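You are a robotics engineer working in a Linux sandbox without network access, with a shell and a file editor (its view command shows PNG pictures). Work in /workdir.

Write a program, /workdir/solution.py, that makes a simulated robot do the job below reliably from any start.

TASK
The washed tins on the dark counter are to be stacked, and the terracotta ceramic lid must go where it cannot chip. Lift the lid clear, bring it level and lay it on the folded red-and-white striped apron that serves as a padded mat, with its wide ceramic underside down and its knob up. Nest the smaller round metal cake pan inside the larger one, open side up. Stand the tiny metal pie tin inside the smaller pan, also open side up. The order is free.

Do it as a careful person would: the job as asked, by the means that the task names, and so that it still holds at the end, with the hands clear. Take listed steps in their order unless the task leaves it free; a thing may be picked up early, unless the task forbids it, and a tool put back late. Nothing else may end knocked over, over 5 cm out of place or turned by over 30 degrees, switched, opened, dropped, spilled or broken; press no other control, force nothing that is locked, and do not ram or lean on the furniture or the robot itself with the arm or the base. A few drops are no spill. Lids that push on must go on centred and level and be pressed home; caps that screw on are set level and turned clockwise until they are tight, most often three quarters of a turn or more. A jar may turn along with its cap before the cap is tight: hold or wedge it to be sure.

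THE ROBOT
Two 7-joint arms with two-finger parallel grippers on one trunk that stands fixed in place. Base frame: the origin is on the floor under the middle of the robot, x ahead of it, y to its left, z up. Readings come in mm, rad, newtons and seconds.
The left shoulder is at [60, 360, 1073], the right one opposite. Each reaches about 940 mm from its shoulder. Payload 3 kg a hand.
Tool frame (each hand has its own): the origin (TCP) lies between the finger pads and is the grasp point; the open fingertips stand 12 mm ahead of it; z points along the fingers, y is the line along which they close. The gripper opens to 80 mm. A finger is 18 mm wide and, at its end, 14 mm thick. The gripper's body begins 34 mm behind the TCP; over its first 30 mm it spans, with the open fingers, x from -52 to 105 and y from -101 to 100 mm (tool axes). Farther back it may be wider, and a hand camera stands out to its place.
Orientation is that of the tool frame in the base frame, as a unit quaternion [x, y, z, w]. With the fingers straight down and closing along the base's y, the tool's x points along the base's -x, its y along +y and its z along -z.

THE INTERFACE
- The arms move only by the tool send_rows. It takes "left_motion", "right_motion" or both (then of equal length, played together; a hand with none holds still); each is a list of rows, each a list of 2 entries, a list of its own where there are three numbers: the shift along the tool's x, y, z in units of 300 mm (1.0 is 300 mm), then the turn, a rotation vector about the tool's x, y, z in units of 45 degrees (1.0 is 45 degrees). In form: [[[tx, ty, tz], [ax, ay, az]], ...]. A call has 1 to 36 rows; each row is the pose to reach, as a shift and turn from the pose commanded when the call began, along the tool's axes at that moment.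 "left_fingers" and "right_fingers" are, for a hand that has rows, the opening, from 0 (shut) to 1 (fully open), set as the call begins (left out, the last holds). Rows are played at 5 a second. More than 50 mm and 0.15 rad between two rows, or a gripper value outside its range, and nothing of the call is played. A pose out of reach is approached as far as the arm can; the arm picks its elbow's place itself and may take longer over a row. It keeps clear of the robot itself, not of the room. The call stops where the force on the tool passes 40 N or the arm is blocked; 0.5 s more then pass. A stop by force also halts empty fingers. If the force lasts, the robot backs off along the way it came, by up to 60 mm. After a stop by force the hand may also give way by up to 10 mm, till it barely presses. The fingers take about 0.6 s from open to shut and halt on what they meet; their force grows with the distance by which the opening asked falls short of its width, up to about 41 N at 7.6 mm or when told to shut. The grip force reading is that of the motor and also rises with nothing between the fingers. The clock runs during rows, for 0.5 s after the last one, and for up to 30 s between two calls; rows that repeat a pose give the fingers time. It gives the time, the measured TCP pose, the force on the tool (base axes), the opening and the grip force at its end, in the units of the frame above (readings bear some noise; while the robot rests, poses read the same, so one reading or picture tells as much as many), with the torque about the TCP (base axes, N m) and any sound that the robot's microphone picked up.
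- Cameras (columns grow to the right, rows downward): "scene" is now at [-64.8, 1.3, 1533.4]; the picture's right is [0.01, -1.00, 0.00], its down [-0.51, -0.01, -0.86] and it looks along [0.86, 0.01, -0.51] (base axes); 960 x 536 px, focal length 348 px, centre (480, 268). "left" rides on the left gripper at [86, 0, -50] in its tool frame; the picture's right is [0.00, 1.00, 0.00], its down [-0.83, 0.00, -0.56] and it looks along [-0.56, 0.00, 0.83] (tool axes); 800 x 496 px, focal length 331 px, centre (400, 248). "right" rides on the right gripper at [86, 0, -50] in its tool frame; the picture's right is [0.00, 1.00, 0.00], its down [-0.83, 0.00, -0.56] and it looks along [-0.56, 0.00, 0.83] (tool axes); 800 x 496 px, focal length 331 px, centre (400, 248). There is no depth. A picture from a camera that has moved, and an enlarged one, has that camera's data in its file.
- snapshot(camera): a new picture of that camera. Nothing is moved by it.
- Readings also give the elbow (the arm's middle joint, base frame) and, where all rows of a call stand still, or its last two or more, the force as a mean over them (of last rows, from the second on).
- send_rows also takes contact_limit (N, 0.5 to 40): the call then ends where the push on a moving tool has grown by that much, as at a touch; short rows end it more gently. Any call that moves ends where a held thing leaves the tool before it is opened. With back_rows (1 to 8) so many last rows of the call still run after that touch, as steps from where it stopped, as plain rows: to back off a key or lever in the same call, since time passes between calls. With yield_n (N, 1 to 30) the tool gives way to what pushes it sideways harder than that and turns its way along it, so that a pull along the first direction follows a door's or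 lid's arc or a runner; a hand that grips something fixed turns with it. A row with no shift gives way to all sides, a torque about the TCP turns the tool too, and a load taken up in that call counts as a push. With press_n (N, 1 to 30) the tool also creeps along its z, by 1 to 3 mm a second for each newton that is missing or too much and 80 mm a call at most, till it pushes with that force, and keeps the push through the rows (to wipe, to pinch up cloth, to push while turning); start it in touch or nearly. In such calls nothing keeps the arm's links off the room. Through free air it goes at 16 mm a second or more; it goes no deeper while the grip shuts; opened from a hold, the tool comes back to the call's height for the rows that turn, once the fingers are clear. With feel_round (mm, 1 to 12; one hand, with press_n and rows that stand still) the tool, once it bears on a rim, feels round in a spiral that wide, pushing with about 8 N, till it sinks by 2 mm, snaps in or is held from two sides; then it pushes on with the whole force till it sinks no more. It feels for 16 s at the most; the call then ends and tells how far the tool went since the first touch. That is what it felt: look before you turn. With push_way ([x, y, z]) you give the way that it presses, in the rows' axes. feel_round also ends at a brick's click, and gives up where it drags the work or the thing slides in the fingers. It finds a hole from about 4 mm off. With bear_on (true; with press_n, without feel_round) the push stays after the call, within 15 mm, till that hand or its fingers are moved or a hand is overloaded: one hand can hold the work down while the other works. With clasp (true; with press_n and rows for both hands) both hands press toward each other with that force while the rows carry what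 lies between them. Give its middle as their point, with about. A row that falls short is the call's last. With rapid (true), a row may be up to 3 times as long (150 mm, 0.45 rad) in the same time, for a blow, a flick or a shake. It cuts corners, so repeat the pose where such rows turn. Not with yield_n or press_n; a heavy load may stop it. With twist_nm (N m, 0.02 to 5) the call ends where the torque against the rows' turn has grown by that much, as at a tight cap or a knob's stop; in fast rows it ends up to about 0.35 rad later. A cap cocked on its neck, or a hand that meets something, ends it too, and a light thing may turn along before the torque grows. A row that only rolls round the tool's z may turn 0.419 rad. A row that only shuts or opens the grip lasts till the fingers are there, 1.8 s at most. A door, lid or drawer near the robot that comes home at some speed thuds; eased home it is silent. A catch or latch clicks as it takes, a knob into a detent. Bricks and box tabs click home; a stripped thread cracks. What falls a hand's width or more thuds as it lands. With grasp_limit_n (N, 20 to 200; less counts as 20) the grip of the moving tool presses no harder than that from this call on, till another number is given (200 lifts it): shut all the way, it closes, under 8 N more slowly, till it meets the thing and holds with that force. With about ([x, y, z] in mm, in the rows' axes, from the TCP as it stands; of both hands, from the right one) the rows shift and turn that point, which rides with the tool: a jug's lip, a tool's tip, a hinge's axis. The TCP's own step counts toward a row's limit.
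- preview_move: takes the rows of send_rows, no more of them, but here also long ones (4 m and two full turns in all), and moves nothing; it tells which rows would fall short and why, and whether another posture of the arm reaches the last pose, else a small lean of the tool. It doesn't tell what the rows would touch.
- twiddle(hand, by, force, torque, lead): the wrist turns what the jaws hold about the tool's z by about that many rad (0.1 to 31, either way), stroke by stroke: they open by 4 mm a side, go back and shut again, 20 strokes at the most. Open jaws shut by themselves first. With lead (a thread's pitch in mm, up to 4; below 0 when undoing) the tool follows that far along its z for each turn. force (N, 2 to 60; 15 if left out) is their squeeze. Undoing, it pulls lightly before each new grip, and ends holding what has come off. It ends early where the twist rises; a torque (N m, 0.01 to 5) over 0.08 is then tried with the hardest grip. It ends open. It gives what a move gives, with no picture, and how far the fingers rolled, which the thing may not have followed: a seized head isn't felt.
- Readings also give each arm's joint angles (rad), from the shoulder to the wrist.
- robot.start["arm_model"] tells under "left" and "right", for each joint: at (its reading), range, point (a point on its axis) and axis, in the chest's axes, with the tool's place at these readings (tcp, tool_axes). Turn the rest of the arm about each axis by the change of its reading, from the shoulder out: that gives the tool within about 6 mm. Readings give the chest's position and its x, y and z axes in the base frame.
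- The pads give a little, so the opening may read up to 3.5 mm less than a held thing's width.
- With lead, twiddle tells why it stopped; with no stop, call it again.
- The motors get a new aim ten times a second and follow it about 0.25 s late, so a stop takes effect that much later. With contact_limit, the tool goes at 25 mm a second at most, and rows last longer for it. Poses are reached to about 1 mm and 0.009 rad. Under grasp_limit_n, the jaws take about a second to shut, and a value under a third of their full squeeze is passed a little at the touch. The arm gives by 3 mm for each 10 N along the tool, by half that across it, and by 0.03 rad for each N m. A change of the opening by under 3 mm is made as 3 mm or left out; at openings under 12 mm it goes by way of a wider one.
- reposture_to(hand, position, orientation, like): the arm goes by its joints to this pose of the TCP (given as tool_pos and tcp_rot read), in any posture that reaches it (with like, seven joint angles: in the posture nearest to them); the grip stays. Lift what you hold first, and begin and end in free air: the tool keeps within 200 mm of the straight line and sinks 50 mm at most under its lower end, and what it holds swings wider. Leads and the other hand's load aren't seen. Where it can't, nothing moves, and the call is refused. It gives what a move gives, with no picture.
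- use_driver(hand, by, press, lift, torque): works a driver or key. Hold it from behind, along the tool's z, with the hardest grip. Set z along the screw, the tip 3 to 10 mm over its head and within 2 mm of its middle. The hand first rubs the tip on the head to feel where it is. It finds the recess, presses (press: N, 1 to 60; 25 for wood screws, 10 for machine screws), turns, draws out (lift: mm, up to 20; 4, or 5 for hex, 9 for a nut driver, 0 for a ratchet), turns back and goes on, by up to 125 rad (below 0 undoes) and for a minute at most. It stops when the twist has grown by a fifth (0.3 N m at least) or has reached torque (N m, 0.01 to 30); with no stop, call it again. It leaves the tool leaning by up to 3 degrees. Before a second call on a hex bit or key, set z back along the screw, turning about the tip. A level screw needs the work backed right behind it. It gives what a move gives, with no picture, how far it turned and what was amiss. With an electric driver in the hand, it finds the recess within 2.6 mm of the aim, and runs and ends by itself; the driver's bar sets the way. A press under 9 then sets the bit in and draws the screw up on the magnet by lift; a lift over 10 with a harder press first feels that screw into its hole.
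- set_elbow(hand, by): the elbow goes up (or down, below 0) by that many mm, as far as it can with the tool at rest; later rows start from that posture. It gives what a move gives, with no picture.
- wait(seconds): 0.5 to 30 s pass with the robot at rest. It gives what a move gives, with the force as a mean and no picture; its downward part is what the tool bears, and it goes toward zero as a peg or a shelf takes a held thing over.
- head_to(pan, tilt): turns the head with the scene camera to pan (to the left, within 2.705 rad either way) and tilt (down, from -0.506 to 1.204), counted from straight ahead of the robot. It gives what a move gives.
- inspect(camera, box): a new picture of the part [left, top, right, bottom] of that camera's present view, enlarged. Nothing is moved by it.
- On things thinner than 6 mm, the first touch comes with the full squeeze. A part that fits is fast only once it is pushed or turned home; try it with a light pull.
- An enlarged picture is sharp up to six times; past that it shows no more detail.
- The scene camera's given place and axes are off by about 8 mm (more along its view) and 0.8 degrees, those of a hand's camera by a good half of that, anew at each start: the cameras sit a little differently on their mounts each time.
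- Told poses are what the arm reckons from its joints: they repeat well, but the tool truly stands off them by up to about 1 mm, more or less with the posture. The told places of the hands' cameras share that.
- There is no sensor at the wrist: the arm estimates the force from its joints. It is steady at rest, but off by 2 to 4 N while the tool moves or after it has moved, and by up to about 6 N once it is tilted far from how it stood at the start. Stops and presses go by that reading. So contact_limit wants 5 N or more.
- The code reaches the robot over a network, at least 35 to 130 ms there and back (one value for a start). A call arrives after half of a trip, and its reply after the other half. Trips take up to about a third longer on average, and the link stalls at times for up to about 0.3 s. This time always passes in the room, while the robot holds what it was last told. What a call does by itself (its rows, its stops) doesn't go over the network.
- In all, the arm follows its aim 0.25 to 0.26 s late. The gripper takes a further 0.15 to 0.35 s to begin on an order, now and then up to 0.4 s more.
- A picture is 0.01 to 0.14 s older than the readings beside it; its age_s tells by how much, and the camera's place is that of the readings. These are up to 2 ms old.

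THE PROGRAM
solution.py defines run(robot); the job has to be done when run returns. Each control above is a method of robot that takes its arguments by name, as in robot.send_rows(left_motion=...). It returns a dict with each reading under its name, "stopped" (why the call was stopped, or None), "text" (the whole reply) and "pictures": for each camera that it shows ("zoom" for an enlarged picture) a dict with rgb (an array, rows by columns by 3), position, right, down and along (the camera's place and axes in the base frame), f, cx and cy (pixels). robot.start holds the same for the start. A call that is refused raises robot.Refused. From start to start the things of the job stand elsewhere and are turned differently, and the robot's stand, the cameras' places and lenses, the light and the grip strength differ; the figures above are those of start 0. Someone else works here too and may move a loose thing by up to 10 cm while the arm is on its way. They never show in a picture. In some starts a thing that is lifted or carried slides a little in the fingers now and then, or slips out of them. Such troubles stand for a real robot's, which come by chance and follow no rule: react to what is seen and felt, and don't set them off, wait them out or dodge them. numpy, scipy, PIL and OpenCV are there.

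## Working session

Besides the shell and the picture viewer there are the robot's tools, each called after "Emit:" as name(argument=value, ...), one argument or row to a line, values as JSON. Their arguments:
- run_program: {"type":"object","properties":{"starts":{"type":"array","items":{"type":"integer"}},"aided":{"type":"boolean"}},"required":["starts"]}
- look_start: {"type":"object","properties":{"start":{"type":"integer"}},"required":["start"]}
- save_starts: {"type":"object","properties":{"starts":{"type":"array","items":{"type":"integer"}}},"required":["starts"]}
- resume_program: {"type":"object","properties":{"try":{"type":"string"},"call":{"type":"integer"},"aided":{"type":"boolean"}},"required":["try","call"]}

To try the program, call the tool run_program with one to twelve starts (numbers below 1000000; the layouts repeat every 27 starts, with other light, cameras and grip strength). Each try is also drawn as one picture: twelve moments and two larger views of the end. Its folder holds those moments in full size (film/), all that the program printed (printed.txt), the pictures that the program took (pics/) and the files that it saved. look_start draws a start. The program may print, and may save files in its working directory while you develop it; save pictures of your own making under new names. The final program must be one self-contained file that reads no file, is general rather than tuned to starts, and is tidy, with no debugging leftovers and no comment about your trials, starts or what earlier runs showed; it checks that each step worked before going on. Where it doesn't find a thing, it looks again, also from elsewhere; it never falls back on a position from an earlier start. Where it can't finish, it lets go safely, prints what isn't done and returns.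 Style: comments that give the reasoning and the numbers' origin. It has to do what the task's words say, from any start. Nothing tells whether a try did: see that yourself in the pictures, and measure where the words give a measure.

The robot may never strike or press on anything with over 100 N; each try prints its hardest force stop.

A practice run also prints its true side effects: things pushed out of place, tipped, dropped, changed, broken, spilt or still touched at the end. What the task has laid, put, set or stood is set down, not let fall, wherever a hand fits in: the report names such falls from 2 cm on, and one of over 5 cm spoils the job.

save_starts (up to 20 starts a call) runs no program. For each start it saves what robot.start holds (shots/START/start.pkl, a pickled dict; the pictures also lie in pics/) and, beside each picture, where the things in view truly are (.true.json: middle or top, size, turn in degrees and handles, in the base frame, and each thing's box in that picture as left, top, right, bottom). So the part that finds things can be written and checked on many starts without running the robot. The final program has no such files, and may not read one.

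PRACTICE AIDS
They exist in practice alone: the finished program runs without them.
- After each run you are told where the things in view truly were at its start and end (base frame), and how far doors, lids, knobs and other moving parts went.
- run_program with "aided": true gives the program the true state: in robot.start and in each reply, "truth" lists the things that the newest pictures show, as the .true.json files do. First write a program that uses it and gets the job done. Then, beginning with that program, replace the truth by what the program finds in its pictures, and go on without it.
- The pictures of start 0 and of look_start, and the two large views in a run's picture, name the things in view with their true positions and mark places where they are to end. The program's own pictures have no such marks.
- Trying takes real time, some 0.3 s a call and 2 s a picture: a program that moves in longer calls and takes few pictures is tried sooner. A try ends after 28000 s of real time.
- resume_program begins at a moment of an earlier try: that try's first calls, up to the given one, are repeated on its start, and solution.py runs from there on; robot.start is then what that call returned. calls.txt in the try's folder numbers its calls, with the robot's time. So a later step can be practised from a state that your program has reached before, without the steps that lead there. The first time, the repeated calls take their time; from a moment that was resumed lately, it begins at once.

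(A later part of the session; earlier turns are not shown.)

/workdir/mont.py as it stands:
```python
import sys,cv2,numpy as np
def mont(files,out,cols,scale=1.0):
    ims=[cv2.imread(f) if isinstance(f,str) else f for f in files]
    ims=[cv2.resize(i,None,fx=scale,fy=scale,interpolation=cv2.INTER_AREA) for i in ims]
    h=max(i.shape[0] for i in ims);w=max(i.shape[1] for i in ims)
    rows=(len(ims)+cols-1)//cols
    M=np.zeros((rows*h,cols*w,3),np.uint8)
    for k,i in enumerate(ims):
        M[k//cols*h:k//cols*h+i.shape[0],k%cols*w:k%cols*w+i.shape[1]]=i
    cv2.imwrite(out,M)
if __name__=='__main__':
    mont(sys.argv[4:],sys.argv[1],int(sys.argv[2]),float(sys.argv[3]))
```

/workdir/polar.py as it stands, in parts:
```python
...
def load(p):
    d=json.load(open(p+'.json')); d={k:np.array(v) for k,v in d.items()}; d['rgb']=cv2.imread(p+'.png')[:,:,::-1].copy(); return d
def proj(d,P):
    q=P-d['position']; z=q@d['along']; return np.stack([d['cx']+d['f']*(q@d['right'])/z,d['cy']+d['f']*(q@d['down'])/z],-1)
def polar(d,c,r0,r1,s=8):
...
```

```bash
mkdir -p /workdir/src; cd /workdir/src; cat > 1_base.py <<'E'
"""Lay the terracotta lid on the apron, nest the cake pans and stand the pie tin in them.

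The hand cameras look down on the counter from two posts, and the outline of each thing is
fitted to the edges in both pictures. The first thing that is not where it belongs is then
moved: it is looked at again from close by before the grip, looked at in the hand and over
its goal, levelled, and set down by touch. A new survey follows every move, so a thing that
slipped or that someone shifted is simply taken up again. Every path is first tried on a
model of the arms and the room. Lengths are in mm, in the base frame.
"""
import itertools
from collections import namedtuple

import cv2
import numpy as np
from scipy.spatial.transform import Rotation

AHEAD, LEFT, UP = np.eye(3)
SIDES = {"left": 1, "right": -1}

# The furniture, measured from pictures. Its place is found anew at each start.
COUNTER = 905.0         # height of the top
COUNTER_DEPTH = 510.0   # from the wall to the front edge
CABINET_DEPTH = 188.0   # from the wall to the tips of the drawers' knobs
CABINET_FOOT = 1225.0
CABINET_END = 565.0     # its left side, from the counter's right end

# The folded apron is all but square; it lies 20 thick.
APRON_HALF = 100.0
APRON_TOP = COUNTER + 20.0

Pose = namedtuple("Pose", "at axes")     # of a tool: TCP, and its axes as columns
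Place = namedtuple("Place", "foot axis")  # of a round thing: middle of its underside, up axis
Mat = namedtuple("Mat", "foot yaw")      # of the apron: middle of its top, turn


class Setback(Exception):
    """A step did not work out; another survey and another try may mend it."""


def unit(v):
    return v / np.linalg.norm(v, axis=-1, keepdims=True)


def turn(vector):
    """The matrix of a rotation vector."""
    return cv2.Rodrigues(np.asarray(vector, float))[0]


def turn_vector(matrix):
    return Rotation.from_matrix(matrix).as_rotvec()


def yawed(degrees):
    return turn(UP * np.radians(degrees))


def leaning(axis):
    """The shortest turn that takes the vertical to this axis."""
    pivot = np.array([-axis[1], axis[0], 0.0])
    sine = np.linalg.norm(pivot)
    return turn(pivot * np.arctan2(sine, axis[2]) / max(sine, 1e-9))


def tilt_of(place):
    return np.degrees(np.arccos(min(1.0, place.axis[2])))


def apart(a, b):
    """The level distance between two points."""
    return float(np.hypot(a[0] - b[0], a[1] - b[1]))


def standing(x, y, z):
    return Place(np.array([x, y, z], float), UP)


def circle(radius, height, count=96):
    angle = np.arange(count) * 2 * np.pi / count
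    return np.c_[radius * np.cos(angle), radius * np.sin(angle), np.full(count, height)]


def rounded_box(half_x, half_y, corner, height):
    """A rectangle with round corners, as points along rays from its middle."""
    ray = circle(1.0, 0.0)
    length = np.full(len(ray), min(half_x, half_y))
    for _ in range(20):
        over = np.abs(ray[:, :2] * length[:, None]) - [half_x - corner, half_y - corner]
        length -= np.linalg.norm(np.maximum(over, 0), axis=1) - corner
    return ray * length[:, None] + UP * height


class Shape:
    """A thing as the cameras see it: the rings that can form its outline.

    look names the picture channel in which it stands out; grain is how far off a guess may
    be and still lie on its rim band, which sets the step of the search.
    """

    def __init__(self, name, radius, height, rings, look="light", grain=3.0):
        self.name, self.radius, self.height = name, radius, height
        self.rings, self.look, self.grain = np.array(rings), look, grain
        self.tangents = unit(np.roll(rings[0], -1, 0) - np.roll(rings[0], 1, 0))


# Sizes as measured in close pictures. The lid's skirt narrows upward, so either its lower
# or its upper edge is the outline, by the way it is looked at.
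LID = Shape("lid", 96.0, 54.0, [circle(96.0, 0.5), circle(90.0, 12.0)], "clay", 8.0)
LARGE = Shape("large pan", 105.0, 62.0, [circle(105.0, 61.5)])
SMALL = Shape("small pan", 84.5, 52.0, [circle(84.5, 51.5)])
TIN = Shape("pie tin", 35.0, 23.0, [circle(34.8, 22.7)])
TUB = Shape("cocoa tub", 110.0, 186.0, [rounded_box(98.5, 88.0, 35.0, 182.0)], grain=5.0)
PAN_FLOOR = 4.0   # thickness of either pan's bottom
E
cat > 2_vision.py <<'E'


# ---------------------------------------------------------------------------- seeing

class View:
    """One picture with its camera; pixels that something covers read as NaN.

    error is the camera's mounting error in its own axes (shift, then turn); blockers are
    the robot's parts as balls (x, y, z, radius).
    """

    def __init__(self, picture, side, error, blockers):
        told = np.array([picture["right"], picture["down"], picture["along"]], float)
        self.side = side
        self.eye = np.asarray(picture["position"], float) + error[:3] @ told
        self.axes = turn(error[3:]).T @ told
        self.f = picture["f"]
        self.centre = np.array([picture["cx"], picture["cy"]]) - 0.5
        rgb = cv2.GaussianBlur(picture["rgb"].astype(np.float32), (0, 0), 0.8)
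        r, g, b = cv2.split(rgb)
        # Both the lid and the apron are strongly red, but green exceeds blue by about 0.27
        # of that in the terracotta and by nothing in the cloth, whatever the light.
        vivid = r - np.maximum(g, b) > 0.38 * (r + 10)
        self.orange = vivid & (g - b > 0.15 * (r - b))
        self.red = vivid & (g - b < 0.12 * (r - b))
        self.channels = {
            "light": np.log((r + g + b) / 3 + 25),
            "clay": np.clip(np.minimum(r - g, 2.7 * (g - b)) / 50, 0, 1.3),
        }
        self.covered = self.shadow_of_balls(blockers)

    def shadow_of_balls(self, balls):
        rows, columns = self.red.shape
        u, v = np.meshgrid(np.arange(2, columns, 4), np.arange(2, rows, 4))
        rays = unit(np.dstack([u - self.centre[0], v - self.centre[1], np.full(u.shape, self.f)]))
        offset = (balls[:, :3] - self.eye) @ self.axes.T
        distance = np.linalg.norm(offset, axis=1)
        outside = distance > balls[:, 3] + 12   # leaves out the camera's own housing
        graze = np.sqrt(distance[outside] ** 2 - balls[outside, 3] ** 2)
        hit = (np.float32(rays) @ np.float32(offset[outside] / graze[:, None]).T > 1).any(axis=2)
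        return cv2.resize(np.uint8(hit), (columns, rows), interpolation=cv2.INTER_NEAREST) > 0

    def shadow_of(self, shape, place, margin=2.0):
        """The pixels in which this thing shows."""
        hull = np.vstack([circle(0.87 * shape.radius, 0.0, 24),
                          circle(shape.radius + margin, shape.rings[-1, 0, 2], 24)])
        points = place.foot + hull @ leaning(place.axis).T
        points = points[(points - self.eye) @ self.axes[2] > 10]
        mask = np.zeros(self.red.shape, np.uint8)
        if len(points) > 2:
            cv2.fillConvexPoly(mask, cv2.convexHull(np.int32(self.pixels(points))), 1)
        return mask > 0

    def pixels(self, points):
        local = np.float32(points - self.eye) @ np.float32(self.axes.T)
        depth = np.maximum(local[..., 2:], 1e-2)
        return np.float32(self.centre) + np.float32(self.f) * local[..., :2] / depth

    def image(self, channel, hidden=False):
        return np.where(self.covered | hidden, np.float32("nan"), np.float32(channel))

    def sample(self, image, points):
        """The image's values at a two-dimensional array of points in the room."""
        return cv2.remap(image, np.clip(self.pixels(points), -9, 9999), None, cv2.INTER_LINEAR,
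                         borderValue=float("nan"))


class Sighting:
    """A fitted place, with the edges that bear it out.

    slopes and misses are, for each such edge, how it moves with the five numbers of a place
    and how far it lies off; share is their part of the outline in view, extent their number
    in whole outlines.
    """

    def __init__(self, place, slopes, misses, share, extent):
        self.place, self.slopes, self.misses = place, slopes, misses
        self.share, self.extent = share, extent

    @property
    def sure(self):
        return self.share > 0.6 and self.extent > 0.3


def numbers_of(place):
    return np.r_[place.foot, place.axis[:2]]


def place_of(numbers):
    lean = numbers[3:] / max(1.0, np.linalg.norm(numbers[3:]) / 0.95)
    return Place(numbers[:3], np.r_[lean, np.sqrt(1 - lean @ lean)])


def outline(shape, place, eye):
    """The thing's outline from this eye, and at each point the outward way across it."""
    frame = leaning(place.axis)
    rings = place.foot + shape.rings @ frame.T
    rays = unit(rings - eye)
    outward = unit(np.cross(rays[0], shape.tangents @ frame.T))
    outermost = np.argmax((rays * outward).sum(axis=2), axis=0)
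    return rings[outermost, np.arange(len(outward))], outward


def edges_near(shape, place, view, image, reach):
    """For each outline point in view: its slopes, and the three best edges within reach."""
    points, outward = outline(shape, place, view.eye)
    half_step = np.maximum(0.4, 1.1 * np.linalg.norm(points - view.eye, axis=1) / view.f)
    offsets = np.linspace(-reach, reach, 101)
    inner, outer = (view.sample(image, points[:, None] + outward[:, None]
                                * (offsets + sign * half_step[:, None])[..., None])
                    for sign in (-1, 1))
    seen = np.isfinite(inner - outer)[:, 50]
    drop = np.nan_to_num(inner - outer)[seen]
    # A rim is mostly lighter than what lies round it; the reverse counts for less.
    strength = np.maximum(drop, -0.6 * drop) if shape.look == "light" else np.maximum(drop, 0)
    strength[:, 1:-1] *= (strength[:, 1:-1] >= strength[:, :-2]) & (strength[:, 1:-1] > strength[:, 2:])
    strength[:, [0, -1]] = 0
    best = np.argsort(-strength, axis=1)[:, :3]
    # Grain makes steps of up to 0.05; any step above 0.25 is a plain edge.
    weights = np.clip((np.take_along_axis(strength, best, 1) - 0.05) / 0.2, 0, 1)
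    pivots = np.cross(points - place.foot, outward)
    return np.c_[outward, pivots[:, 1], -pivots[:, 0]][seen], offsets[best], weights


def fit(shape, guess, views, spread, reach=12.0, hidden=None):
    """Fit a thing's place to the edges in the views.

    spread tells how far the guess may be off: sideways, in height, and in tilt (rad).
    Rims come with other edges close beside them, so the first round tries many small sets
    of edges and keeps the place that most others agree with; least squares does the rest.
    """
    images = [view.image(view.channels[shape.look], hidden(view) if hidden else False)
              for view in views]
    firmness = 0.5 / np.array(spread, float)[[0, 0, 1, 2, 2]]   # an edge is good to 0.5 mm
    prior = np.diag(firmness ** 2)
    numbers = numbers_of(guess)
    random = np.random.default_rng(0)
    for window in (reach, min(reach, 5.0), 3.0):
        found = [edges_near(shape, place_of(numbers), view, image, window)
                 for view, image in zip(views, images)]
        slopes, offsets, weights = (np.vstack(part) for part in zip(*found))
        if np.count_nonzero(weights) < 12:
            return Sighting(guess, slopes[:0], np.zeros(0), 0.0, 0.0)
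        back = numbers_of(guess) - numbers
        step = np.zeros(5)
        if window > 3.0:
            drawn = random.choice(weights.size, (500, 6), p=weights.ravel() / weights.sum(dtype=float))
            rows = slopes[drawn // 3]
            steps = np.linalg.solve(
                rows.transpose(0, 2, 1) @ rows + prior,
                (np.einsum("nij,ni->nj", rows, offsets.ravel()[drawn]) + prior @ back)[..., None])[..., 0]
            steps[0] = 0
            agreement = weights * np.exp(-0.5 * (((steps @ slopes.T)[..., None] - offsets) / 1.2) ** 2)
            step = steps[np.argmax(agreement.max(axis=2).sum(axis=1)
                                   - 4 * (((steps - back) * firmness) ** 2).sum(axis=1))]
        for tolerance in (1.8, 1.3, 1.0, 1.0):
            misses = offsets - (slopes @ step)[:, None]
            trust = weights * np.exp(-0.5 * (misses / tolerance) ** 2)
            chosen = np.arange(len(trust)), trust.argmax(axis=1)
            # Neighbouring edges err together: five count as one.
            weighted = slopes.T * trust[chosen] / 5
            step = np.linalg.solve(weighted @ slopes + prior, weighted @ offsets[chosen] + prior @ back)
        numbers = numbers + step
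    misses = offsets[chosen] - slopes @ step
    good = (np.abs(misses) < 1.4) & (weights[chosen] > 0.15)
    return Sighting(place_of(numbers), slopes[good], misses[good], good.mean(),
                    good.sum() / len(shape.tangents))


def candidates(shape, views, area, stances, hidden=None, either=False, count=4):
    """The places in an area (x from, to, y from, to) where a rim is likeliest.

    stances lists the heights and axes to try. A place scores by how much lighter it is just
    inside its rim than just outside; with either, darker counts too.
    """
    x, y = np.meshgrid(np.arange(area[0], area[1], shape.grain),
                       np.arange(area[2], area[3], shape.grain), indexing="ij")
    images = [view.image(view.channels[shape.look], hidden(view) if hidden else False)
              for view in views]
    ring = shape.rings[0, ::4]
    across = shape.grain * unit(ring * [1, 1, 0])
    scores = np.zeros((len(stances),) + x.shape, np.float32)
    for score, (height, axis) in zip(scores, stances):
        feet = np.dstack([x, y, np.full(x.shape, height)])
        frame = leaning(axis)
        for view, image in zip(views, images):
            for inner, outer in zip((ring - across) @ frame.T, (ring + across) @ frame.T):
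                drop = np.nan_to_num(view.sample(image, feet + inner) - view.sample(image, feet + outer))
                score += np.tanh((np.abs(drop) if either else drop) / 0.35)
    places = []
    for _ in range(count):
        k, i, j = np.unravel_index(scores.argmax(), scores.shape)
        places.append(Place(np.array([x[i, j], y[i, j], stances[k][0]]), stances[k][1]))
        scores[:, max(0, i - 3):i + 4, max(0, j - 3):j + 4] = -99
    return places


def find(shape, views, area, stances, spread, hidden=None, either=False):
    """The best sure sighting of a thing within an area, or None."""
    sightings = [fit(shape, guess, views, spread, hidden=hidden)
                 for guess in candidates(shape, views, area, stances, hidden, either)]
    return max((s for s in sightings if s.sure), key=lambda s: s.share * s.extent, default=None)


def find_apron(views, area, hidden, near=None):
    """Lay a square over the red cloth, so that it takes in no pixel that is plainly not cloth.

    Covered pixels count for nothing, so the corners that show round the lid are enough.
    """
    cell = 3.0
    x, y = np.meshgrid(np.arange(area[0] - 100, area[1] + 50, cell),
                       np.arange(area[2] - 100, area[3], cell), indexing="ij")
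    top = np.dstack([x, y, np.full(x.shape, APRON_TOP - 4)])
    evidence = np.zeros(x.shape, np.float32)
    for view in views:
        lid = cv2.dilate(np.uint8(view.orange), np.ones((5, 5))) > 0
        red = view.sample(view.image(view.red, lid | hidden(view)), top)
        # Closing over 15 mm takes in the white stripes.
        cloth = cv2.morphologyEx(np.uint8(red > 0.5), cv2.MORPH_CLOSE, np.ones((5, 5)))
        evidence += np.where(np.isnan(red), 0, 2 * np.float32(cloth) - 1)
    u, v = np.meshgrid(*[np.arange(-48, 49) * cell] * 2, indexing="ij")
    # Where the evidence leaves play, the place known so far decides.
    pull = 0.0 if near is None else 0.3 * np.hypot(x - near.foot[0], y - near.foot[1])
    best_score, best = -np.inf, None
    for yaw in range(0, 90, 3):
        c, s = np.cos(np.radians(yaw)), np.sin(np.radians(yaw))
        square = np.maximum(np.abs(c * u + s * v), np.abs(c * v - s * u)) < APRON_HALF
        score = cv2.filter2D(evidence, -1, np.float32(square), borderType=cv2.BORDER_CONSTANT) - pull
        at = np.unravel_index(score.argmax(), score.shape)
        if score[at] > best_score:
            best_score, best = score[at], Mat(np.array([x[at], y[at], APRON_TOP]), yaw)
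    return best if best_score * cell ** 2 > 800 else None   # about half of one corner


def counter_edge(views, line, way, span):
    """How far along way from this line of points the dark top ends, or None."""
    distances = np.arange(span[0], span[1], 1.5)
    points = line[None] + distances[:, None, None] * way
    drops = []
    for view in views:
        cloth = cv2.dilate(np.uint8(view.red | view.orange), np.ones((11, 11))) > 0
        image = view.image(view.channels["light"], cloth)
        # The least of three steps: a grout line or a soft sheen does not pass all of them.
        drops.append(np.min([view.sample(image, points + way * gap) - view.sample(image, points - way * gap)
                             for gap in (3, 9, 18)], axis=0))
    score = np.tanh(np.nan_to_num(np.hstack(drops)) / 0.4).sum(axis=1)
    return distances[score.argmax()] if score.max() > 0.25 * len(line) else None


def mounting_errors(sightings):
    """How each hand camera truly sits, from sightings of the same things from many sides.

    sightings lists (view, shape, sighting). A mounting error moves all that a view shows
    rigidly, and differently as the hand turns, so the errors and the things' true places
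    come out of one linear fit. Pan and tin stand level on the counter, which fixes heights.
    """
    shapes = list({shape.name: shape for _, shape, _ in sightings}.values())
    size = 12 + 5 * len(shapes)
    # A camera is off by about 3 mm and 0.005 rad along each axis.
    rows = [np.eye(size)[:12] / np.tile([3, 3, 3, 0.005, 0.005, 0.005], 2)[:, None]]
    aims = [np.zeros(12)]
    for k, shape in enumerate(shapes):
        if shape is not LID:
            firm = 1 / np.array([0.5, 0.005, 0.005])
            rows.append(np.eye(size)[14 + 5 * k:17 + 5 * k] * firm[:, None])
            aims.append(np.array([COUNTER, 0, 0]) * firm)
    known = len(rows)
    for view, shape, sighting in sightings:
        foot, axis = sighting.place
        motion = np.zeros((5, 6))
        motion[:3, :3] = view.axes.T
        motion[:3, 3:] = np.cross(view.axes, foot - view.eye).T
        motion[3:, 3:] = np.cross(view.axes, axis).T[:2]
        block = np.zeros((len(sighting.slopes), size))
        camera, thing = 6 * list(SIDES).index(view.side), 12 + 5 * shapes.index(shape)
        block[:, camera:camera + 6] = -sighting.slopes @ motion
        block[:, thing:thing + 5] = sighting.slopes
        rows.append(block)
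        aims.append(sighting.misses + sighting.slopes @ numbers_of(sighting.place))
    # A thing that was shifted between two pictures leaves large misses, and fades out.
    weights = np.ones(len(rows))
    for _ in range(12):
        solution = np.linalg.lstsq(np.vstack([w * r for w, r in zip(weights, rows)]),
                                   np.concatenate([w * a for w, a in zip(weights, aims)]), rcond=None)[0]
        weights[known:] = [1 / (1 + np.mean((r @ solution - a) ** 2) / 1.5)
                           for r, a in zip(rows[known:], aims[known:])]
    return dict(zip(SIDES, solution[:12].reshape(2, 6)))
E
cd ..; cat > dev.py <<'E'
import json,pickle,cv2,numpy as np,glob,time
src=''.join(open(f).read() for f in sorted(glob.glob('/workdir/src/[0-9]_*.py')))
exec(compile(src,'core','exec'))
from mont import mont
def loadpic(p):
    d=json.load(open(p+'.json')); d['rgb']=cv2.imread(p+'.png')[:,:,::-1].copy(); return d
def truth(s):
    T={}
    for c in ['scene','left','right']:
        for t in json.load(open(f'/workdir/shots/{s%27}/pics/000_{c}.true.json'))['things']: T[t['name']]=t
    return T
E
cat > t1.py <<'E'
from dev import *
nob=np.array([[0,0,0,1.]])
for s in range(0,40,2):
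    T=truth(s); d=loadpic(f'shots/{s}/pics/000_left'); v=View(d,'left',np.zeros(6),nob)
    o=[s]; t=time.time()
    area=(520,1000,-600,330)
    for sh,n,st,sp in ((SMALL,'small cake pan',[(905,UP)],(20,5,0.02)),(TIN,'empty pie tin',[(905,UP)],(20,5,0.02)),(LID,'filter lid',[(966,UP)],(20,5,0.05)),(TUB,'cocoa tub',[(905,UP)],(20,5,0.02))):
        hid=lambda v: cv2.dilate(np.uint8(v.red|v.orange),np.ones((9,9)))>0
        r=find(sh,[v],area if sh is not TUB else (550,850,150,550),st,sp,hidden=hid if sh is not LID else None)
        o.append('none' if r is None else f"{np.round(r.place.foot-[*T[n]['centre'][:2],st[0][0]],1)} {r.share:.2f} {r.extent:.2f}")
    print(*o,round(time.time()-t,1),sep=' | ')
E
python3 t1.py
```

```text
0 | [-6.3 -1.2  3. ] 1.00 1.00 | [-8.  -2.4  5.6] 1.00 1.00 | [-7.6 -0.6  3. ] 0.91 0.91 | [-10.6  -9.1   9.8] 0.87 0.57 | 0.4
2 | [10.8  0.4  1.1] 1.00 1.00 | [10.   0.1  3.3] 1.00 1.00 | [ 9.8  1.4 -0.1] 0.89 0.89 | none | 0.4
4 | [-3.3 -0.8  3.2] 1.00 1.00 | [-5.4  0.5  5.3] 1.00 1.00 | [ 13.9 -22.4  -5.5] 0.85 0.57 | [-17.7  -4.8  10. ] 0.65 0.52 | 0.4
6 | [-0.1  2.3  1.2] 1.00 1.00 | [-8.8  4.7  6.3] 1.00 1.00 | [ 0.5  3.8 -1.2] 0.90 0.90 | [-8.  -2.4  7.3] 0.69 0.69 | 0.4
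8 | [ 0.5 -1.9  4.7] 1.00 1.00 | [-3.8 -1.1 10.7] 1.00 1.00 | [ 1.3 -0.7  4.4] 0.90 0.77 | [-1.9 -7.4  8.5] 0.83 0.50 | 0.4
10 | [-4.2  3.3 -3.4] 1.00 1.00 | [-8.1  1.9  0.6] 1.00 1.00 | [-5.1  5.3 -5. ] 0.86 0.86 | [-12.2  -3.3   3.1] 0.68 0.68 | 0.4
12 | [1.2 4.  4.8] 1.00 0.76 | [3.3 4.4 5.2] 1.00 1.00 | [  7.4 -18.6   1. ] 1.00 0.33 | [7.3 0.5 6.1] 0.75 0.40 | 0.4
14 | [ 4.1  0.3 -1.7] 1.00 1.00 | [ 6.8 -2.8 -3.7] 0.66 0.66 | [ 4.5  0.7 -2.8] 0.88 0.88 | [-4.2 -9.5  6.4] 0.73 0.49 | 0.4
16 | [-1.2 -0.7 -0.6] 1.00 1.00 | [-1.7  0.7  1.9] 1.00 1.00 | [ 0.9  0.4 -0.3] 0.86 0.80 | [-8.7 -8.2  6. ] 0.79 0.51 | 0.4
18 | [-4.8 -6.2  4.1] 1.00 1.00 | [-9.6 -6.1  8.9] 1.00 1.00 | [  0.9 -23.2  -1.1] 1.00 0.52 | [ -7.8 -12.4   7.6] 0.80 0.51 | 0.4
20 | [ 2.3 -3.  -3. ] 1.00 1.00 | none | [ 3.6 -3.7 -4. ] 0.77 0.77 | [  64.2 -139.    -2.4] 0.60 0.30 | 0.4
22 | [-3.2  1.9 -7.9] 1.00 1.00 | [-9.1  2.9 -1. ] 1.00 1.00 | [-0.3  2.4 -5.9] 0.95 0.95 | [-13.7  -6.6   1.3] 0.92 0.68 | 0.4
24 | [ 0.2 -4.8 -7.6] 1.00 1.00 | [-13.3  -5.2  -2.1] 1.00 1.00 | [ 1.1 -3.3 -8.9] 0.91 0.91 | [ -9.2 -11.6  -2.2] 0.62 0.62 | 0.4
26 | [ 1.   5.1 -7.1] 1.00 0.68 | [ 0.5  6.  -4.7] 1.00 1.00 | none | [-1.9  5.7 -0.9] 0.75 0.46 | 0.4
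28 | [ 3.3 11.  -1.6] 1.00 1.00 | [ 0.8 12.8  2.3] 0.99 0.99 | [ 5.8 11.  -4.5] 0.90 0.76 | [-3.1  7.5  7.2] 0.72 0.72 | 0.4
30 | [1.1 5.1 2.4] 1.00 1.00 | [1.3 4.  1.8] 0.86 0.86 | [-11.4  14.7  12.9] 0.93 0.72 | [ 115.5 -170.6    2.3] 0.73 0.39 | 0.4
32 | [-1.8 -3.2  6.4] 1.00 1.00 | [-1.1 -6.   6.7] 1.00 1.00 | [ 0.5 -5.2  3.4] 0.95 0.58 | none | 0.4
34 | [ 3.   1.8 -2. ] 1.00 0.78 | [ 3.2  0.2 -1.1] 1.00 1.00 | [-1.3  6.1  1.5] 0.95 0.55 | [ -2.1 -10.2   6.8] 0.72 0.35 | 0.4
36 | [ 0.9 -1.5 -1. ] 1.00 1.00 | [-3.2 -2.   2.7] 1.00 1.00 | [ 0.7 -0.8 -1.4] 0.92 0.79 | [-4.3 -9.4  4.4] 0.83 0.51 | 0.4
38 | [-0.2 -3.9 -7.7] 1.00 1.00 | [-4.1 -2.4 -4.9] 1.00 1.00 | [-2.8  1.8 -2.7] 0.96 0.54 | [-1.3 -6.8 -3.6] 0.83 0.47 | 0.4
```

```bash
cd /workdir && ls -la . src && cat src/1_base.py
```

```text
.:
total 68
drwxr-xr-x  8 agent agent 4096 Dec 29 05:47 .
drwxr-xr-x 22 root  root  4096 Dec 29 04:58 ..
-rw-r--r--  1 agent agent  472 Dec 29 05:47 dev.py
-rw-r--r--  1 agent agent 2062 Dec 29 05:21 explib.py
-rw-r--r--  1 agent agent 2107 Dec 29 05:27 kin0.py
-rw-r--r--  1 agent agent  584 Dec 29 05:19 mont.py
drwxr-xr-x  2 agent agent 4096 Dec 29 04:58 pics
-rw-r--r--  1 agent agent 1230 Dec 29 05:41 polar.py
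drwxr-xr-x  5 agent agent 4096 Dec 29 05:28 runs
drwxr-xr-x 42 agent agent 4096 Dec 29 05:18 shots
-rw-r--r--  1 agent agent 6280 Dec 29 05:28 solution.py
drwxr-xr-x  2 agent agent 4096 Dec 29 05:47 src
drwxr-xr-x  3 agent agent 4096 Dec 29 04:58 start0
-rw-r--r--  1 agent agent  780 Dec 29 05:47 t1.py
-rw-r--r--  1 agent agent  978 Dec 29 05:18 tab.py
drwxr-xr-x  2 agent agent 4096 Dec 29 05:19 v

src:
total 32
drwxr-xr-x 2 agent agent  4096 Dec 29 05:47 .
drwxr-xr-x 8 agent agent  4096 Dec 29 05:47 ..
-rw-r--r-- 1 agent agent  4221 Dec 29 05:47 1_base.py
-rw-r--r-- 1 agent agent 14922 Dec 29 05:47 2_vision.py
"""Lay the terracotta lid on the apron, nest the cake pans and stand the pie tin in them.

The hand cameras look down on the counter from two posts, and the outline of each thing is
fitted to the edges in both pictures. The first thing that is not where it belongs is then
moved: it is looked at again from close by before the grip, looked at in the hand and over
its goal, levelled, and set down by touch. A new survey follows every move, so a thing that
slipped or that someone shifted is simply taken up again. Every path is first tried on a
model of the arms and the room. Lengths are in mm, in the base frame.
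"""
import itertools
from collections import namedtuple

import cv2
import numpy as np
from scipy.spatial.transform import Rotation

AHEAD, LEFT, UP = np.eye(3)
SIDES = {"left": 1, "right": -1}

# The furniture, measured from pictures. Its place is found anew at each start.
COUNTER = 905.0         # height of the top
COUNTER_DEPTH = 510.0   # from the wall to the front edge
CABINET_DEPTH = 188.0   # from the wall to the tips of the drawers' knobs
CABINET_FOOT = 1225.0
CABINET_END = 565.0     # its left side, from the counter's right end

# The folded apron is all but square; it lies 20 thick.
APRON_HALF = 100.0
APRON_TOP = COUNTER + 20.0

Pose = namedtuple("Pose", "at axes")     # of a tool: TCP, and its axes as columns
Place = namedtuple("Place", "foot axis")  # of a round thing: middle of its underside, up axis
Mat = namedtuple("Mat", "foot yaw")      # of the apron: middle of its top, turn


class Setback(Exception):
    """A step did not work out; another survey and another try may mend it."""


def unit(v):
    return v / np.linalg.norm(v, axis=-1, keepdims=True)


def turn(vector):
    """The matrix of a rotation vector."""
    return cv2.Rodrigues(np.asarray(vector, float))[0]


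def turn_vector(matrix):
    return Rotation.from_matrix(matrix).as_rotvec()


def yawed(degrees):
    return turn(UP * np.radians(degrees))


def leaning(axis):
    """The shortest turn that takes the vertical to this axis."""
    pivot = np.array([-axis[1], axis[0], 0.0])
    sine = np.linalg.norm(pivot)
    return turn(pivot * np.arctan2(sine, axis[2]) / max(sine, 1e-9))


def tilt_of(place):
    return np.degrees(np.arccos(min(1.0, place.axis[2])))


def apart(a, b):
    """The level distance between two points."""
    return float(np.hypot(a[0] - b[0], a[1] - b[1]))


def standing(x, y, z):
    return Place(np.array([x, y, z], float), UP)


def circle(radius, height, count=96):
    angle = np.arange(count) * 2 * np.pi / count
    return np.c_[radius * np.cos(angle), radius * np.sin(angle), np.full(count, height)]


def rounded_box(half_x, half_y, corner, height):
    """A rectangle with round corners, as points along rays from its middle."""
    ray = circle(1.0, 0.0)
    length = np.full(len(ray), min(half_x, half_y))
    for _ in range(20):
        over = np.abs(ray[:, :2] * length[:, None]) - [half_x - corner, half_y - corner]
        length -= np.linalg.norm(np.maximum(over, 0), axis=1) - corner
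    return ray * length[:, None] + UP * height


class Shape:
    """A thing as the cameras see it: the rings that can form its outline.

    look names the picture channel in which it stands out; grain is how far off a guess may
    be and still lie on its rim band, which sets the step of the search.
    """

    def __init__(self, name, radius, height, rings, look="light", grain=3.0):
        self.name, self.radius, self.height = name, radius, height
        self.rings, self.look, self.grain = np.array(rings), look, grain
        self.tangents = unit(np.roll(rings[0], -1, 0) - np.roll(rings[0], 1, 0))


# Sizes as measured in close pictures. The lid's skirt narrows upward, so either its lower
# or its upper edge is the outline, by the way it is looked at.
LID = Shape("lid", 96.0, 54.0, [circle(96.0, 0.5), circle(90.0, 12.0)], "clay", 8.0)
LARGE = Shape("large pan", 105.0, 62.0, [circle(105.0, 61.5)])
SMALL = Shape("small pan", 84.5, 52.0, [circle(84.5, 51.5)])
TIN = Shape("pie tin", 35.0, 23.0, [circle(34.8, 22.7)])
TUB = Shape("cocoa tub", 110.0, 186.0, [rounded_box(98.5, 88.0, 35.0, 182.0)], grain=5.0)
PAN_FLOOR = 4.0   # thickness of either pan's bottom
```

```bash
cd /workdir && cat src/2_vision.py
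```

```text
# ---------------------------------------------------------------------------- seeing

class View:
    """One picture with its camera; pixels that something covers read as NaN.

    error is the camera's mounting error in its own axes (shift, then turn); blockers are
    the robot's parts as balls (x, y, z, radius).
    """

    def __init__(self, picture, side, error, blockers):
        told = np.array([picture["right"], picture["down"], picture["along"]], float)
        self.side = side
        self.eye = np.asarray(picture["position"], float) + error[:3] @ told
        self.axes = turn(error[3:]).T @ told
        self.f = picture["f"]
        self.centre = np.array([picture["cx"], picture["cy"]]) - 0.5
        rgb = cv2.GaussianBlur(picture["rgb"].astype(np.float32), (0, 0), 0.8)
        r, g, b = cv2.split(rgb)
        # Both the lid and the apron are strongly red, but green exceeds blue by about 0.27
        # of that in the terracotta and by nothing in the cloth, whatever the light.
        vivid = r - np.maximum(g, b) > 0.38 * (r + 10)
        self.orange = vivid & (g - b > 0.15 * (r - b))
        self.red = vivid & (g - b < 0.12 * (r - b))
        self.channels = {
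            "light": np.log((r + g + b) / 3 + 25),
            "clay": np.clip(np.minimum(r - g, 2.7 * (g - b)) / 50, 0, 1.3),
        }
        self.covered = self.shadow_of_balls(blockers)

    def shadow_of_balls(self, balls):
        rows, columns = self.red.shape
        u, v = np.meshgrid(np.arange(2, columns, 4), np.arange(2, rows, 4))
        rays = unit(np.dstack([u - self.centre[0], v - self.centre[1], np.full(u.shape, self.f)]))
        offset = (balls[:, :3] - self.eye) @ self.axes.T
        distance = np.linalg.norm(offset, axis=1)
        outside = distance > balls[:, 3] + 12   # leaves out the camera's own housing
        graze = np.sqrt(distance[outside] ** 2 - balls[outside, 3] ** 2)
        hit = (np.float32(rays) @ np.float32(offset[outside] / graze[:, None]).T > 1).any(axis=2)
        return cv2.resize(np.uint8(hit), (columns, rows), interpolation=cv2.INTER_NEAREST) > 0

    def shadow_of(self, shape, place, margin=2.0):
        """The pixels in which this thing shows."""
        hull = np.vstack([circle(0.87 * shape.radius, 0.0, 24),
                          circle(shape.radius + margin, shape.rings[-1, 0, 2], 24)])
        points = place.foot + hull @ leaning(place.axis).T
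        points = points[(points - self.eye) @ self.axes[2] > 10]
        mask = np.zeros(self.red.shape, np.uint8)
        if len(points) > 2:
            cv2.fillConvexPoly(mask, cv2.convexHull(np.int32(self.pixels(points))), 1)
        return mask > 0

    def pixels(self, points):
        local = np.float32(points - self.eye) @ np.float32(self.axes.T)
        depth = np.maximum(local[..., 2:], 1e-2)
        return np.float32(self.centre) + np.float32(self.f) * local[..., :2] / depth

    def image(self, channel, hidden=False):
        return np.where(self.covered | hidden, np.float32("nan"), np.float32(channel))

    def sample(self, image, points):
        """The image's values at a two-dimensional array of points in the room."""
        return cv2.remap(image, np.clip(self.pixels(points), -9, 9999), None, cv2.INTER_LINEAR,
                         borderValue=float("nan"))


class Sighting:
    """A fitted place, with the edges that bear it out.

    slopes and misses are, for each such edge, how it moves with the five numbers of a place
    and how far it lies off; share is their part of the outline in view, extent their number
    in whole outlines.
    """

    def __init__(self, place, slopes, misses, share, extent):
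        self.place, self.slopes, self.misses = place, slopes, misses
        self.share, self.extent = share, extent

    @property
    def sure(self):
        return self.share > 0.6 and self.extent > 0.3


def numbers_of(place):
    return np.r_[place.foot, place.axis[:2]]


def place_of(numbers):
    lean = numbers[3:] / max(1.0, np.linalg.norm(numbers[3:]) / 0.95)
    return Place(numbers[:3], np.r_[lean, np.sqrt(1 - lean @ lean)])


def outline(shape, place, eye):
    """The thing's outline from this eye, and at each point the outward way across it."""
    frame = leaning(place.axis)
    rings = place.foot + shape.rings @ frame.T
    rays = unit(rings - eye)
    outward = unit(np.cross(rays[0], shape.tangents @ frame.T))
    outermost = np.argmax((rays * outward).sum(axis=2), axis=0)
    return rings[outermost, np.arange(len(outward))], outward


def edges_near(shape, place, view, image, reach):
    """For each outline point in view: its slopes, and the three best edges within reach."""
    points, outward = outline(shape, place, view.eye)
    half_step = np.maximum(0.4, 1.1 * np.linalg.norm(points - view.eye, axis=1) / view.f)
    offsets = np.linspace(-reach, reach, 101)
    inner, outer = (view.sample(image, points[:, None] + outward[:, None]
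                                * (offsets + sign * half_step[:, None])[..., None])
                    for sign in (-1, 1))
    seen = np.isfinite(inner - outer)[:, 50]
    drop = np.nan_to_num(inner - outer)[seen]
    # A rim is mostly lighter than what lies round it; the reverse counts for less.
    strength = np.maximum(drop, -0.6 * drop) if shape.look == "light" else np.maximum(drop, 0)
    strength[:, 1:-1] *= (strength[:, 1:-1] >= strength[:, :-2]) & (strength[:, 1:-1] > strength[:, 2:])
    strength[:, [0, -1]] = 0
    best = np.argsort(-strength, axis=1)[:, :3]
    # Grain makes steps of up to 0.05; any step above 0.25 is a plain edge.
    weights = np.clip((np.take_along_axis(strength, best, 1) - 0.05) / 0.2, 0, 1)
    pivots = np.cross(points - place.foot, outward)
    return np.c_[outward, pivots[:, 1], -pivots[:, 0]][seen], offsets[best], weights


def fit(shape, guess, views, spread, reach=12.0, hidden=None):
    """Fit a thing's place to the edges in the views.

    spread tells how far the guess may be off: sideways, in height, and in tilt (rad).
    Rims come with other edges close beside them, so the first round tries many small sets
    of edges and keeps the place that most others agree with; least squares does the rest.
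    """
    images = [view.image(view.channels[shape.look], hidden(view) if hidden else False)
              for view in views]
    firmness = 0.5 / np.array(spread, float)[[0, 0, 1, 2, 2]]   # an edge is good to 0.5 mm
    prior = np.diag(firmness ** 2)
    numbers = numbers_of(guess)
    random = np.random.default_rng(0)
    for window in (reach, min(reach, 5.0), 3.0):
        found = [edges_near(shape, place_of(numbers), view, image, window)
                 for view, image in zip(views, images)]
        slopes, offsets, weights = (np.vstack(part) for part in zip(*found))
        if np.count_nonzero(weights) < 12:
            return Sighting(guess, slopes[:0], np.zeros(0), 0.0, 0.0)
        back = numbers_of(guess) - numbers
        step = np.zeros(5)
        if window > 3.0:
            drawn = random.choice(weights.size, (500, 6), p=weights.ravel() / weights.sum(dtype=float))
            rows = slopes[drawn // 3]
            steps = np.linalg.solve(
                rows.transpose(0, 2, 1) @ rows + prior,
                (np.einsum("nij,ni->nj", rows, offsets.ravel()[drawn]) + prior @ back)[..., None])[..., 0]
            steps[0] = 0
            agreement = weights * np.exp(-0.5 * (((steps @ slopes.T)[..., None] - offsets) / 1.2) ** 2)
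            step = steps[np.argmax(agreement.max(axis=2).sum(axis=1)
                                   - 4 * (((steps - back) * firmness) ** 2).sum(axis=1))]
        for tolerance in (1.8, 1.3, 1.0, 1.0):
            misses = offsets - (slopes @ step)[:, None]
            trust = weights * np.exp(-0.5 * (misses / tolerance) ** 2)
            chosen = np.arange(len(trust)), trust.argmax(axis=1)
            # Neighbouring edges err together: five count as one.
            weighted = slopes.T * trust[chosen] / 5
            step = np.linalg.solve(weighted @ slopes + prior, weighted @ offsets[chosen] + prior @ back)
        numbers = numbers + step
    misses = offsets[chosen] - slopes @ step
    good = (np.abs(misses) < 1.4) & (weights[chosen] > 0.15)
    return Sighting(place_of(numbers), slopes[good], misses[good], good.mean(),
                    good.sum() / len(shape.tangents))


def candidates(shape, views, area, stances, hidden=None, either=False, count=4):
    """The places in an area (x from, to, y from, to) where a rim is likeliest.

    stances lists the heights and axes to try. A place scores by how much lighter it is just
    inside its rim than just outside; with either, darker counts too.
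    """
    x, y = np.meshgrid(np.arange(area[0], area[1], shape.grain),
                       np.arange(area[2], area[3], shape.grain), indexing="ij")
    images = [view.image(view.channels[shape.look], hidden(view) if hidden else False)
              for view in views]
    ring = shape.rings[0, ::4]
    across = shape.grain * unit(ring * [1, 1, 0])
    scores = np.zeros((len(stances),) + x.shape, np.float32)
    for score, (height, axis) in zip(scores, stances):
        feet = np.dstack([x, y, np.full(x.shape, height)])
        frame = leaning(axis)
        for view, image in zip(views, images):
            for inner, outer in zip((ring - across) @ frame.T, (ring + across) @ frame.T):
                drop = np.nan_to_num(view.sample(image, feet + inner) - view.sample(image, feet + outer))
                score += np.tanh((np.abs(drop) if either else drop) / 0.35)
    places = []
    for _ in range(count):
        k, i, j = np.unravel_index(scores.argmax(), scores.shape)
        places.append(Place(np.array([x[i, j], y[i, j], stances[k][0]]), stances[k][1]))
        scores[:, max(0, i - 3):i + 4, max(0, j - 3):j + 4] = -99
    return places


def find(shape, views, area, stances, spread, hidden=None, either=False):
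    """The best sure sighting of a thing within an area, or None."""
    sightings = [fit(shape, guess, views, spread, hidden=hidden)
                 for guess in candidates(shape, views, area, stances, hidden, either)]
    return max((s for s in sightings if s.sure), key=lambda s: s.share * s.extent, default=None)


def find_apron(views, area, hidden, near=None):
    """Lay a square over the red cloth, so that it takes in no pixel that is plainly not cloth.

    Covered pixels count for nothing, so the corners that show round the lid are enough.
    """
    cell = 3.0
    x, y = np.meshgrid(np.arange(area[0] - 100, area[1] + 50, cell),
                       np.arange(area[2] - 100, area[3], cell), indexing="ij")
    top = np.dstack([x, y, np.full(x.shape, APRON_TOP - 4)])
    evidence = np.zeros(x.shape, np.float32)
    for view in views:
        lid = cv2.dilate(np.uint8(view.orange), np.ones((5, 5))) > 0
        red = view.sample(view.image(view.red, lid | hidden(view)), top)
        # Closing over 15 mm takes in the white stripes.
        cloth = cv2.morphologyEx(np.uint8(red > 0.5), cv2.MORPH_CLOSE, np.ones((5, 5)))
        evidence += np.where(np.isnan(red), 0, 2 * np.float32(cloth) - 1)
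    u, v = np.meshgrid(*[np.arange(-48, 49) * cell] * 2, indexing="ij")
    # Where the evidence leaves play, the place known so far decides.
    pull = 0.0 if near is None else 0.3 * np.hypot(x - near.foot[0], y - near.foot[1])
    best_score, best = -np.inf, None
    for yaw in range(0, 90, 3):
        c, s = np.cos(np.radians(yaw)), np.sin(np.radians(yaw))
        square = np.maximum(np.abs(c * u + s * v), np.abs(c * v - s * u)) < APRON_HALF
        score = cv2.filter2D(evidence, -1, np.float32(square), borderType=cv2.BORDER_CONSTANT) - pull
        at = np.unravel_index(score.argmax(), score.shape)
        if score[at] > best_score:
            best_score, best = score[at], Mat(np.array([x[at], y[at], APRON_TOP]), yaw)
    return best if best_score * cell ** 2 > 800 else None   # about half of one corner


def counter_edge(views, line, way, span):
    """How far along way from this line of points the dark top ends, or None."""
    distances = np.arange(span[0], span[1], 1.5)
    points = line[None] + distances[:, None, None] * way
    drops = []
    for view in views:
        cloth = cv2.dilate(np.uint8(view.red | view.orange), np.ones((11, 11))) > 0
        image = view.image(view.channels["light"], cloth)
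        # The least of three steps: a grout line or a soft sheen does not pass all of them.
        drops.append(np.min([view.sample(image, points + way * gap) - view.sample(image, points - way * gap)
                             for gap in (3, 9, 18)], axis=0))
    score = np.tanh(np.nan_to_num(np.hstack(drops)) / 0.4).sum(axis=1)
    return distances[score.argmax()] if score.max() > 0.25 * len(line) else None


def mounting_errors(sightings):
    """How each hand camera truly sits, from sightings of the same things from many sides.

    sightings lists (view, shape, sighting). A mounting error moves all that a view shows
    rigidly, and differently as the hand turns, so the errors and the things' true places
    come out of one linear fit. Pan and tin stand level on the counter, which fixes heights.
    """
    shapes = list({shape.name: shape for _, shape, _ in sightings}.values())
    size = 12 + 5 * len(shapes)
    # A camera is off by about 3 mm and 0.005 rad along each axis.
    rows = [np.eye(size)[:12] / np.tile([3, 3, 3, 0.005, 0.005, 0.005], 2)[:, None]]
    aims = [np.zeros(12)]
    for k, shape in enumerate(shapes):
        if shape is not LID:
            firm = 1 / np.array([0.5, 0.005, 0.005])
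            rows.append(np.eye(size)[14 + 5 * k:17 + 5 * k] * firm[:, None])
            aims.append(np.array([COUNTER, 0, 0]) * firm)
    known = len(rows)
    for view, shape, sighting in sightings:
        foot, axis = sighting.place
        motion = np.zeros((5, 6))
        motion[:3, :3] = view.axes.T
        motion[:3, 3:] = np.cross(view.axes, foot - view.eye).T
        motion[3:, 3:] = np.cross(view.axes, axis).T[:2]
        block = np.zeros((len(sighting.slopes), size))
        camera, thing = 6 * list(SIDES).index(view.side), 12 + 5 * shapes.index(shape)
        block[:, camera:camera + 6] = -sighting.slopes @ motion
        block[:, thing:thing + 5] = sighting.slopes
        rows.append(block)
        aims.append(sighting.misses + sighting.slopes @ numbers_of(sighting.place))
    # A thing that was shifted between two pictures leaves large misses, and fades out.
    weights = np.ones(len(rows))
    for _ in range(12):
        solution = np.linalg.lstsq(np.vstack([w * r for w, r in zip(weights, rows)]),
                                   np.concatenate([w * a for w, a in zip(weights, aims)]), rcond=None)[0]
        weights[known:] = [1 / (1 + np.mean((r @ solution - a) ** 2) / 1.5)
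                           for r, a in zip(rows[known:], aims[known:])]
    return dict(zip(SIDES, solution[:12].reshape(2, 6)))
```

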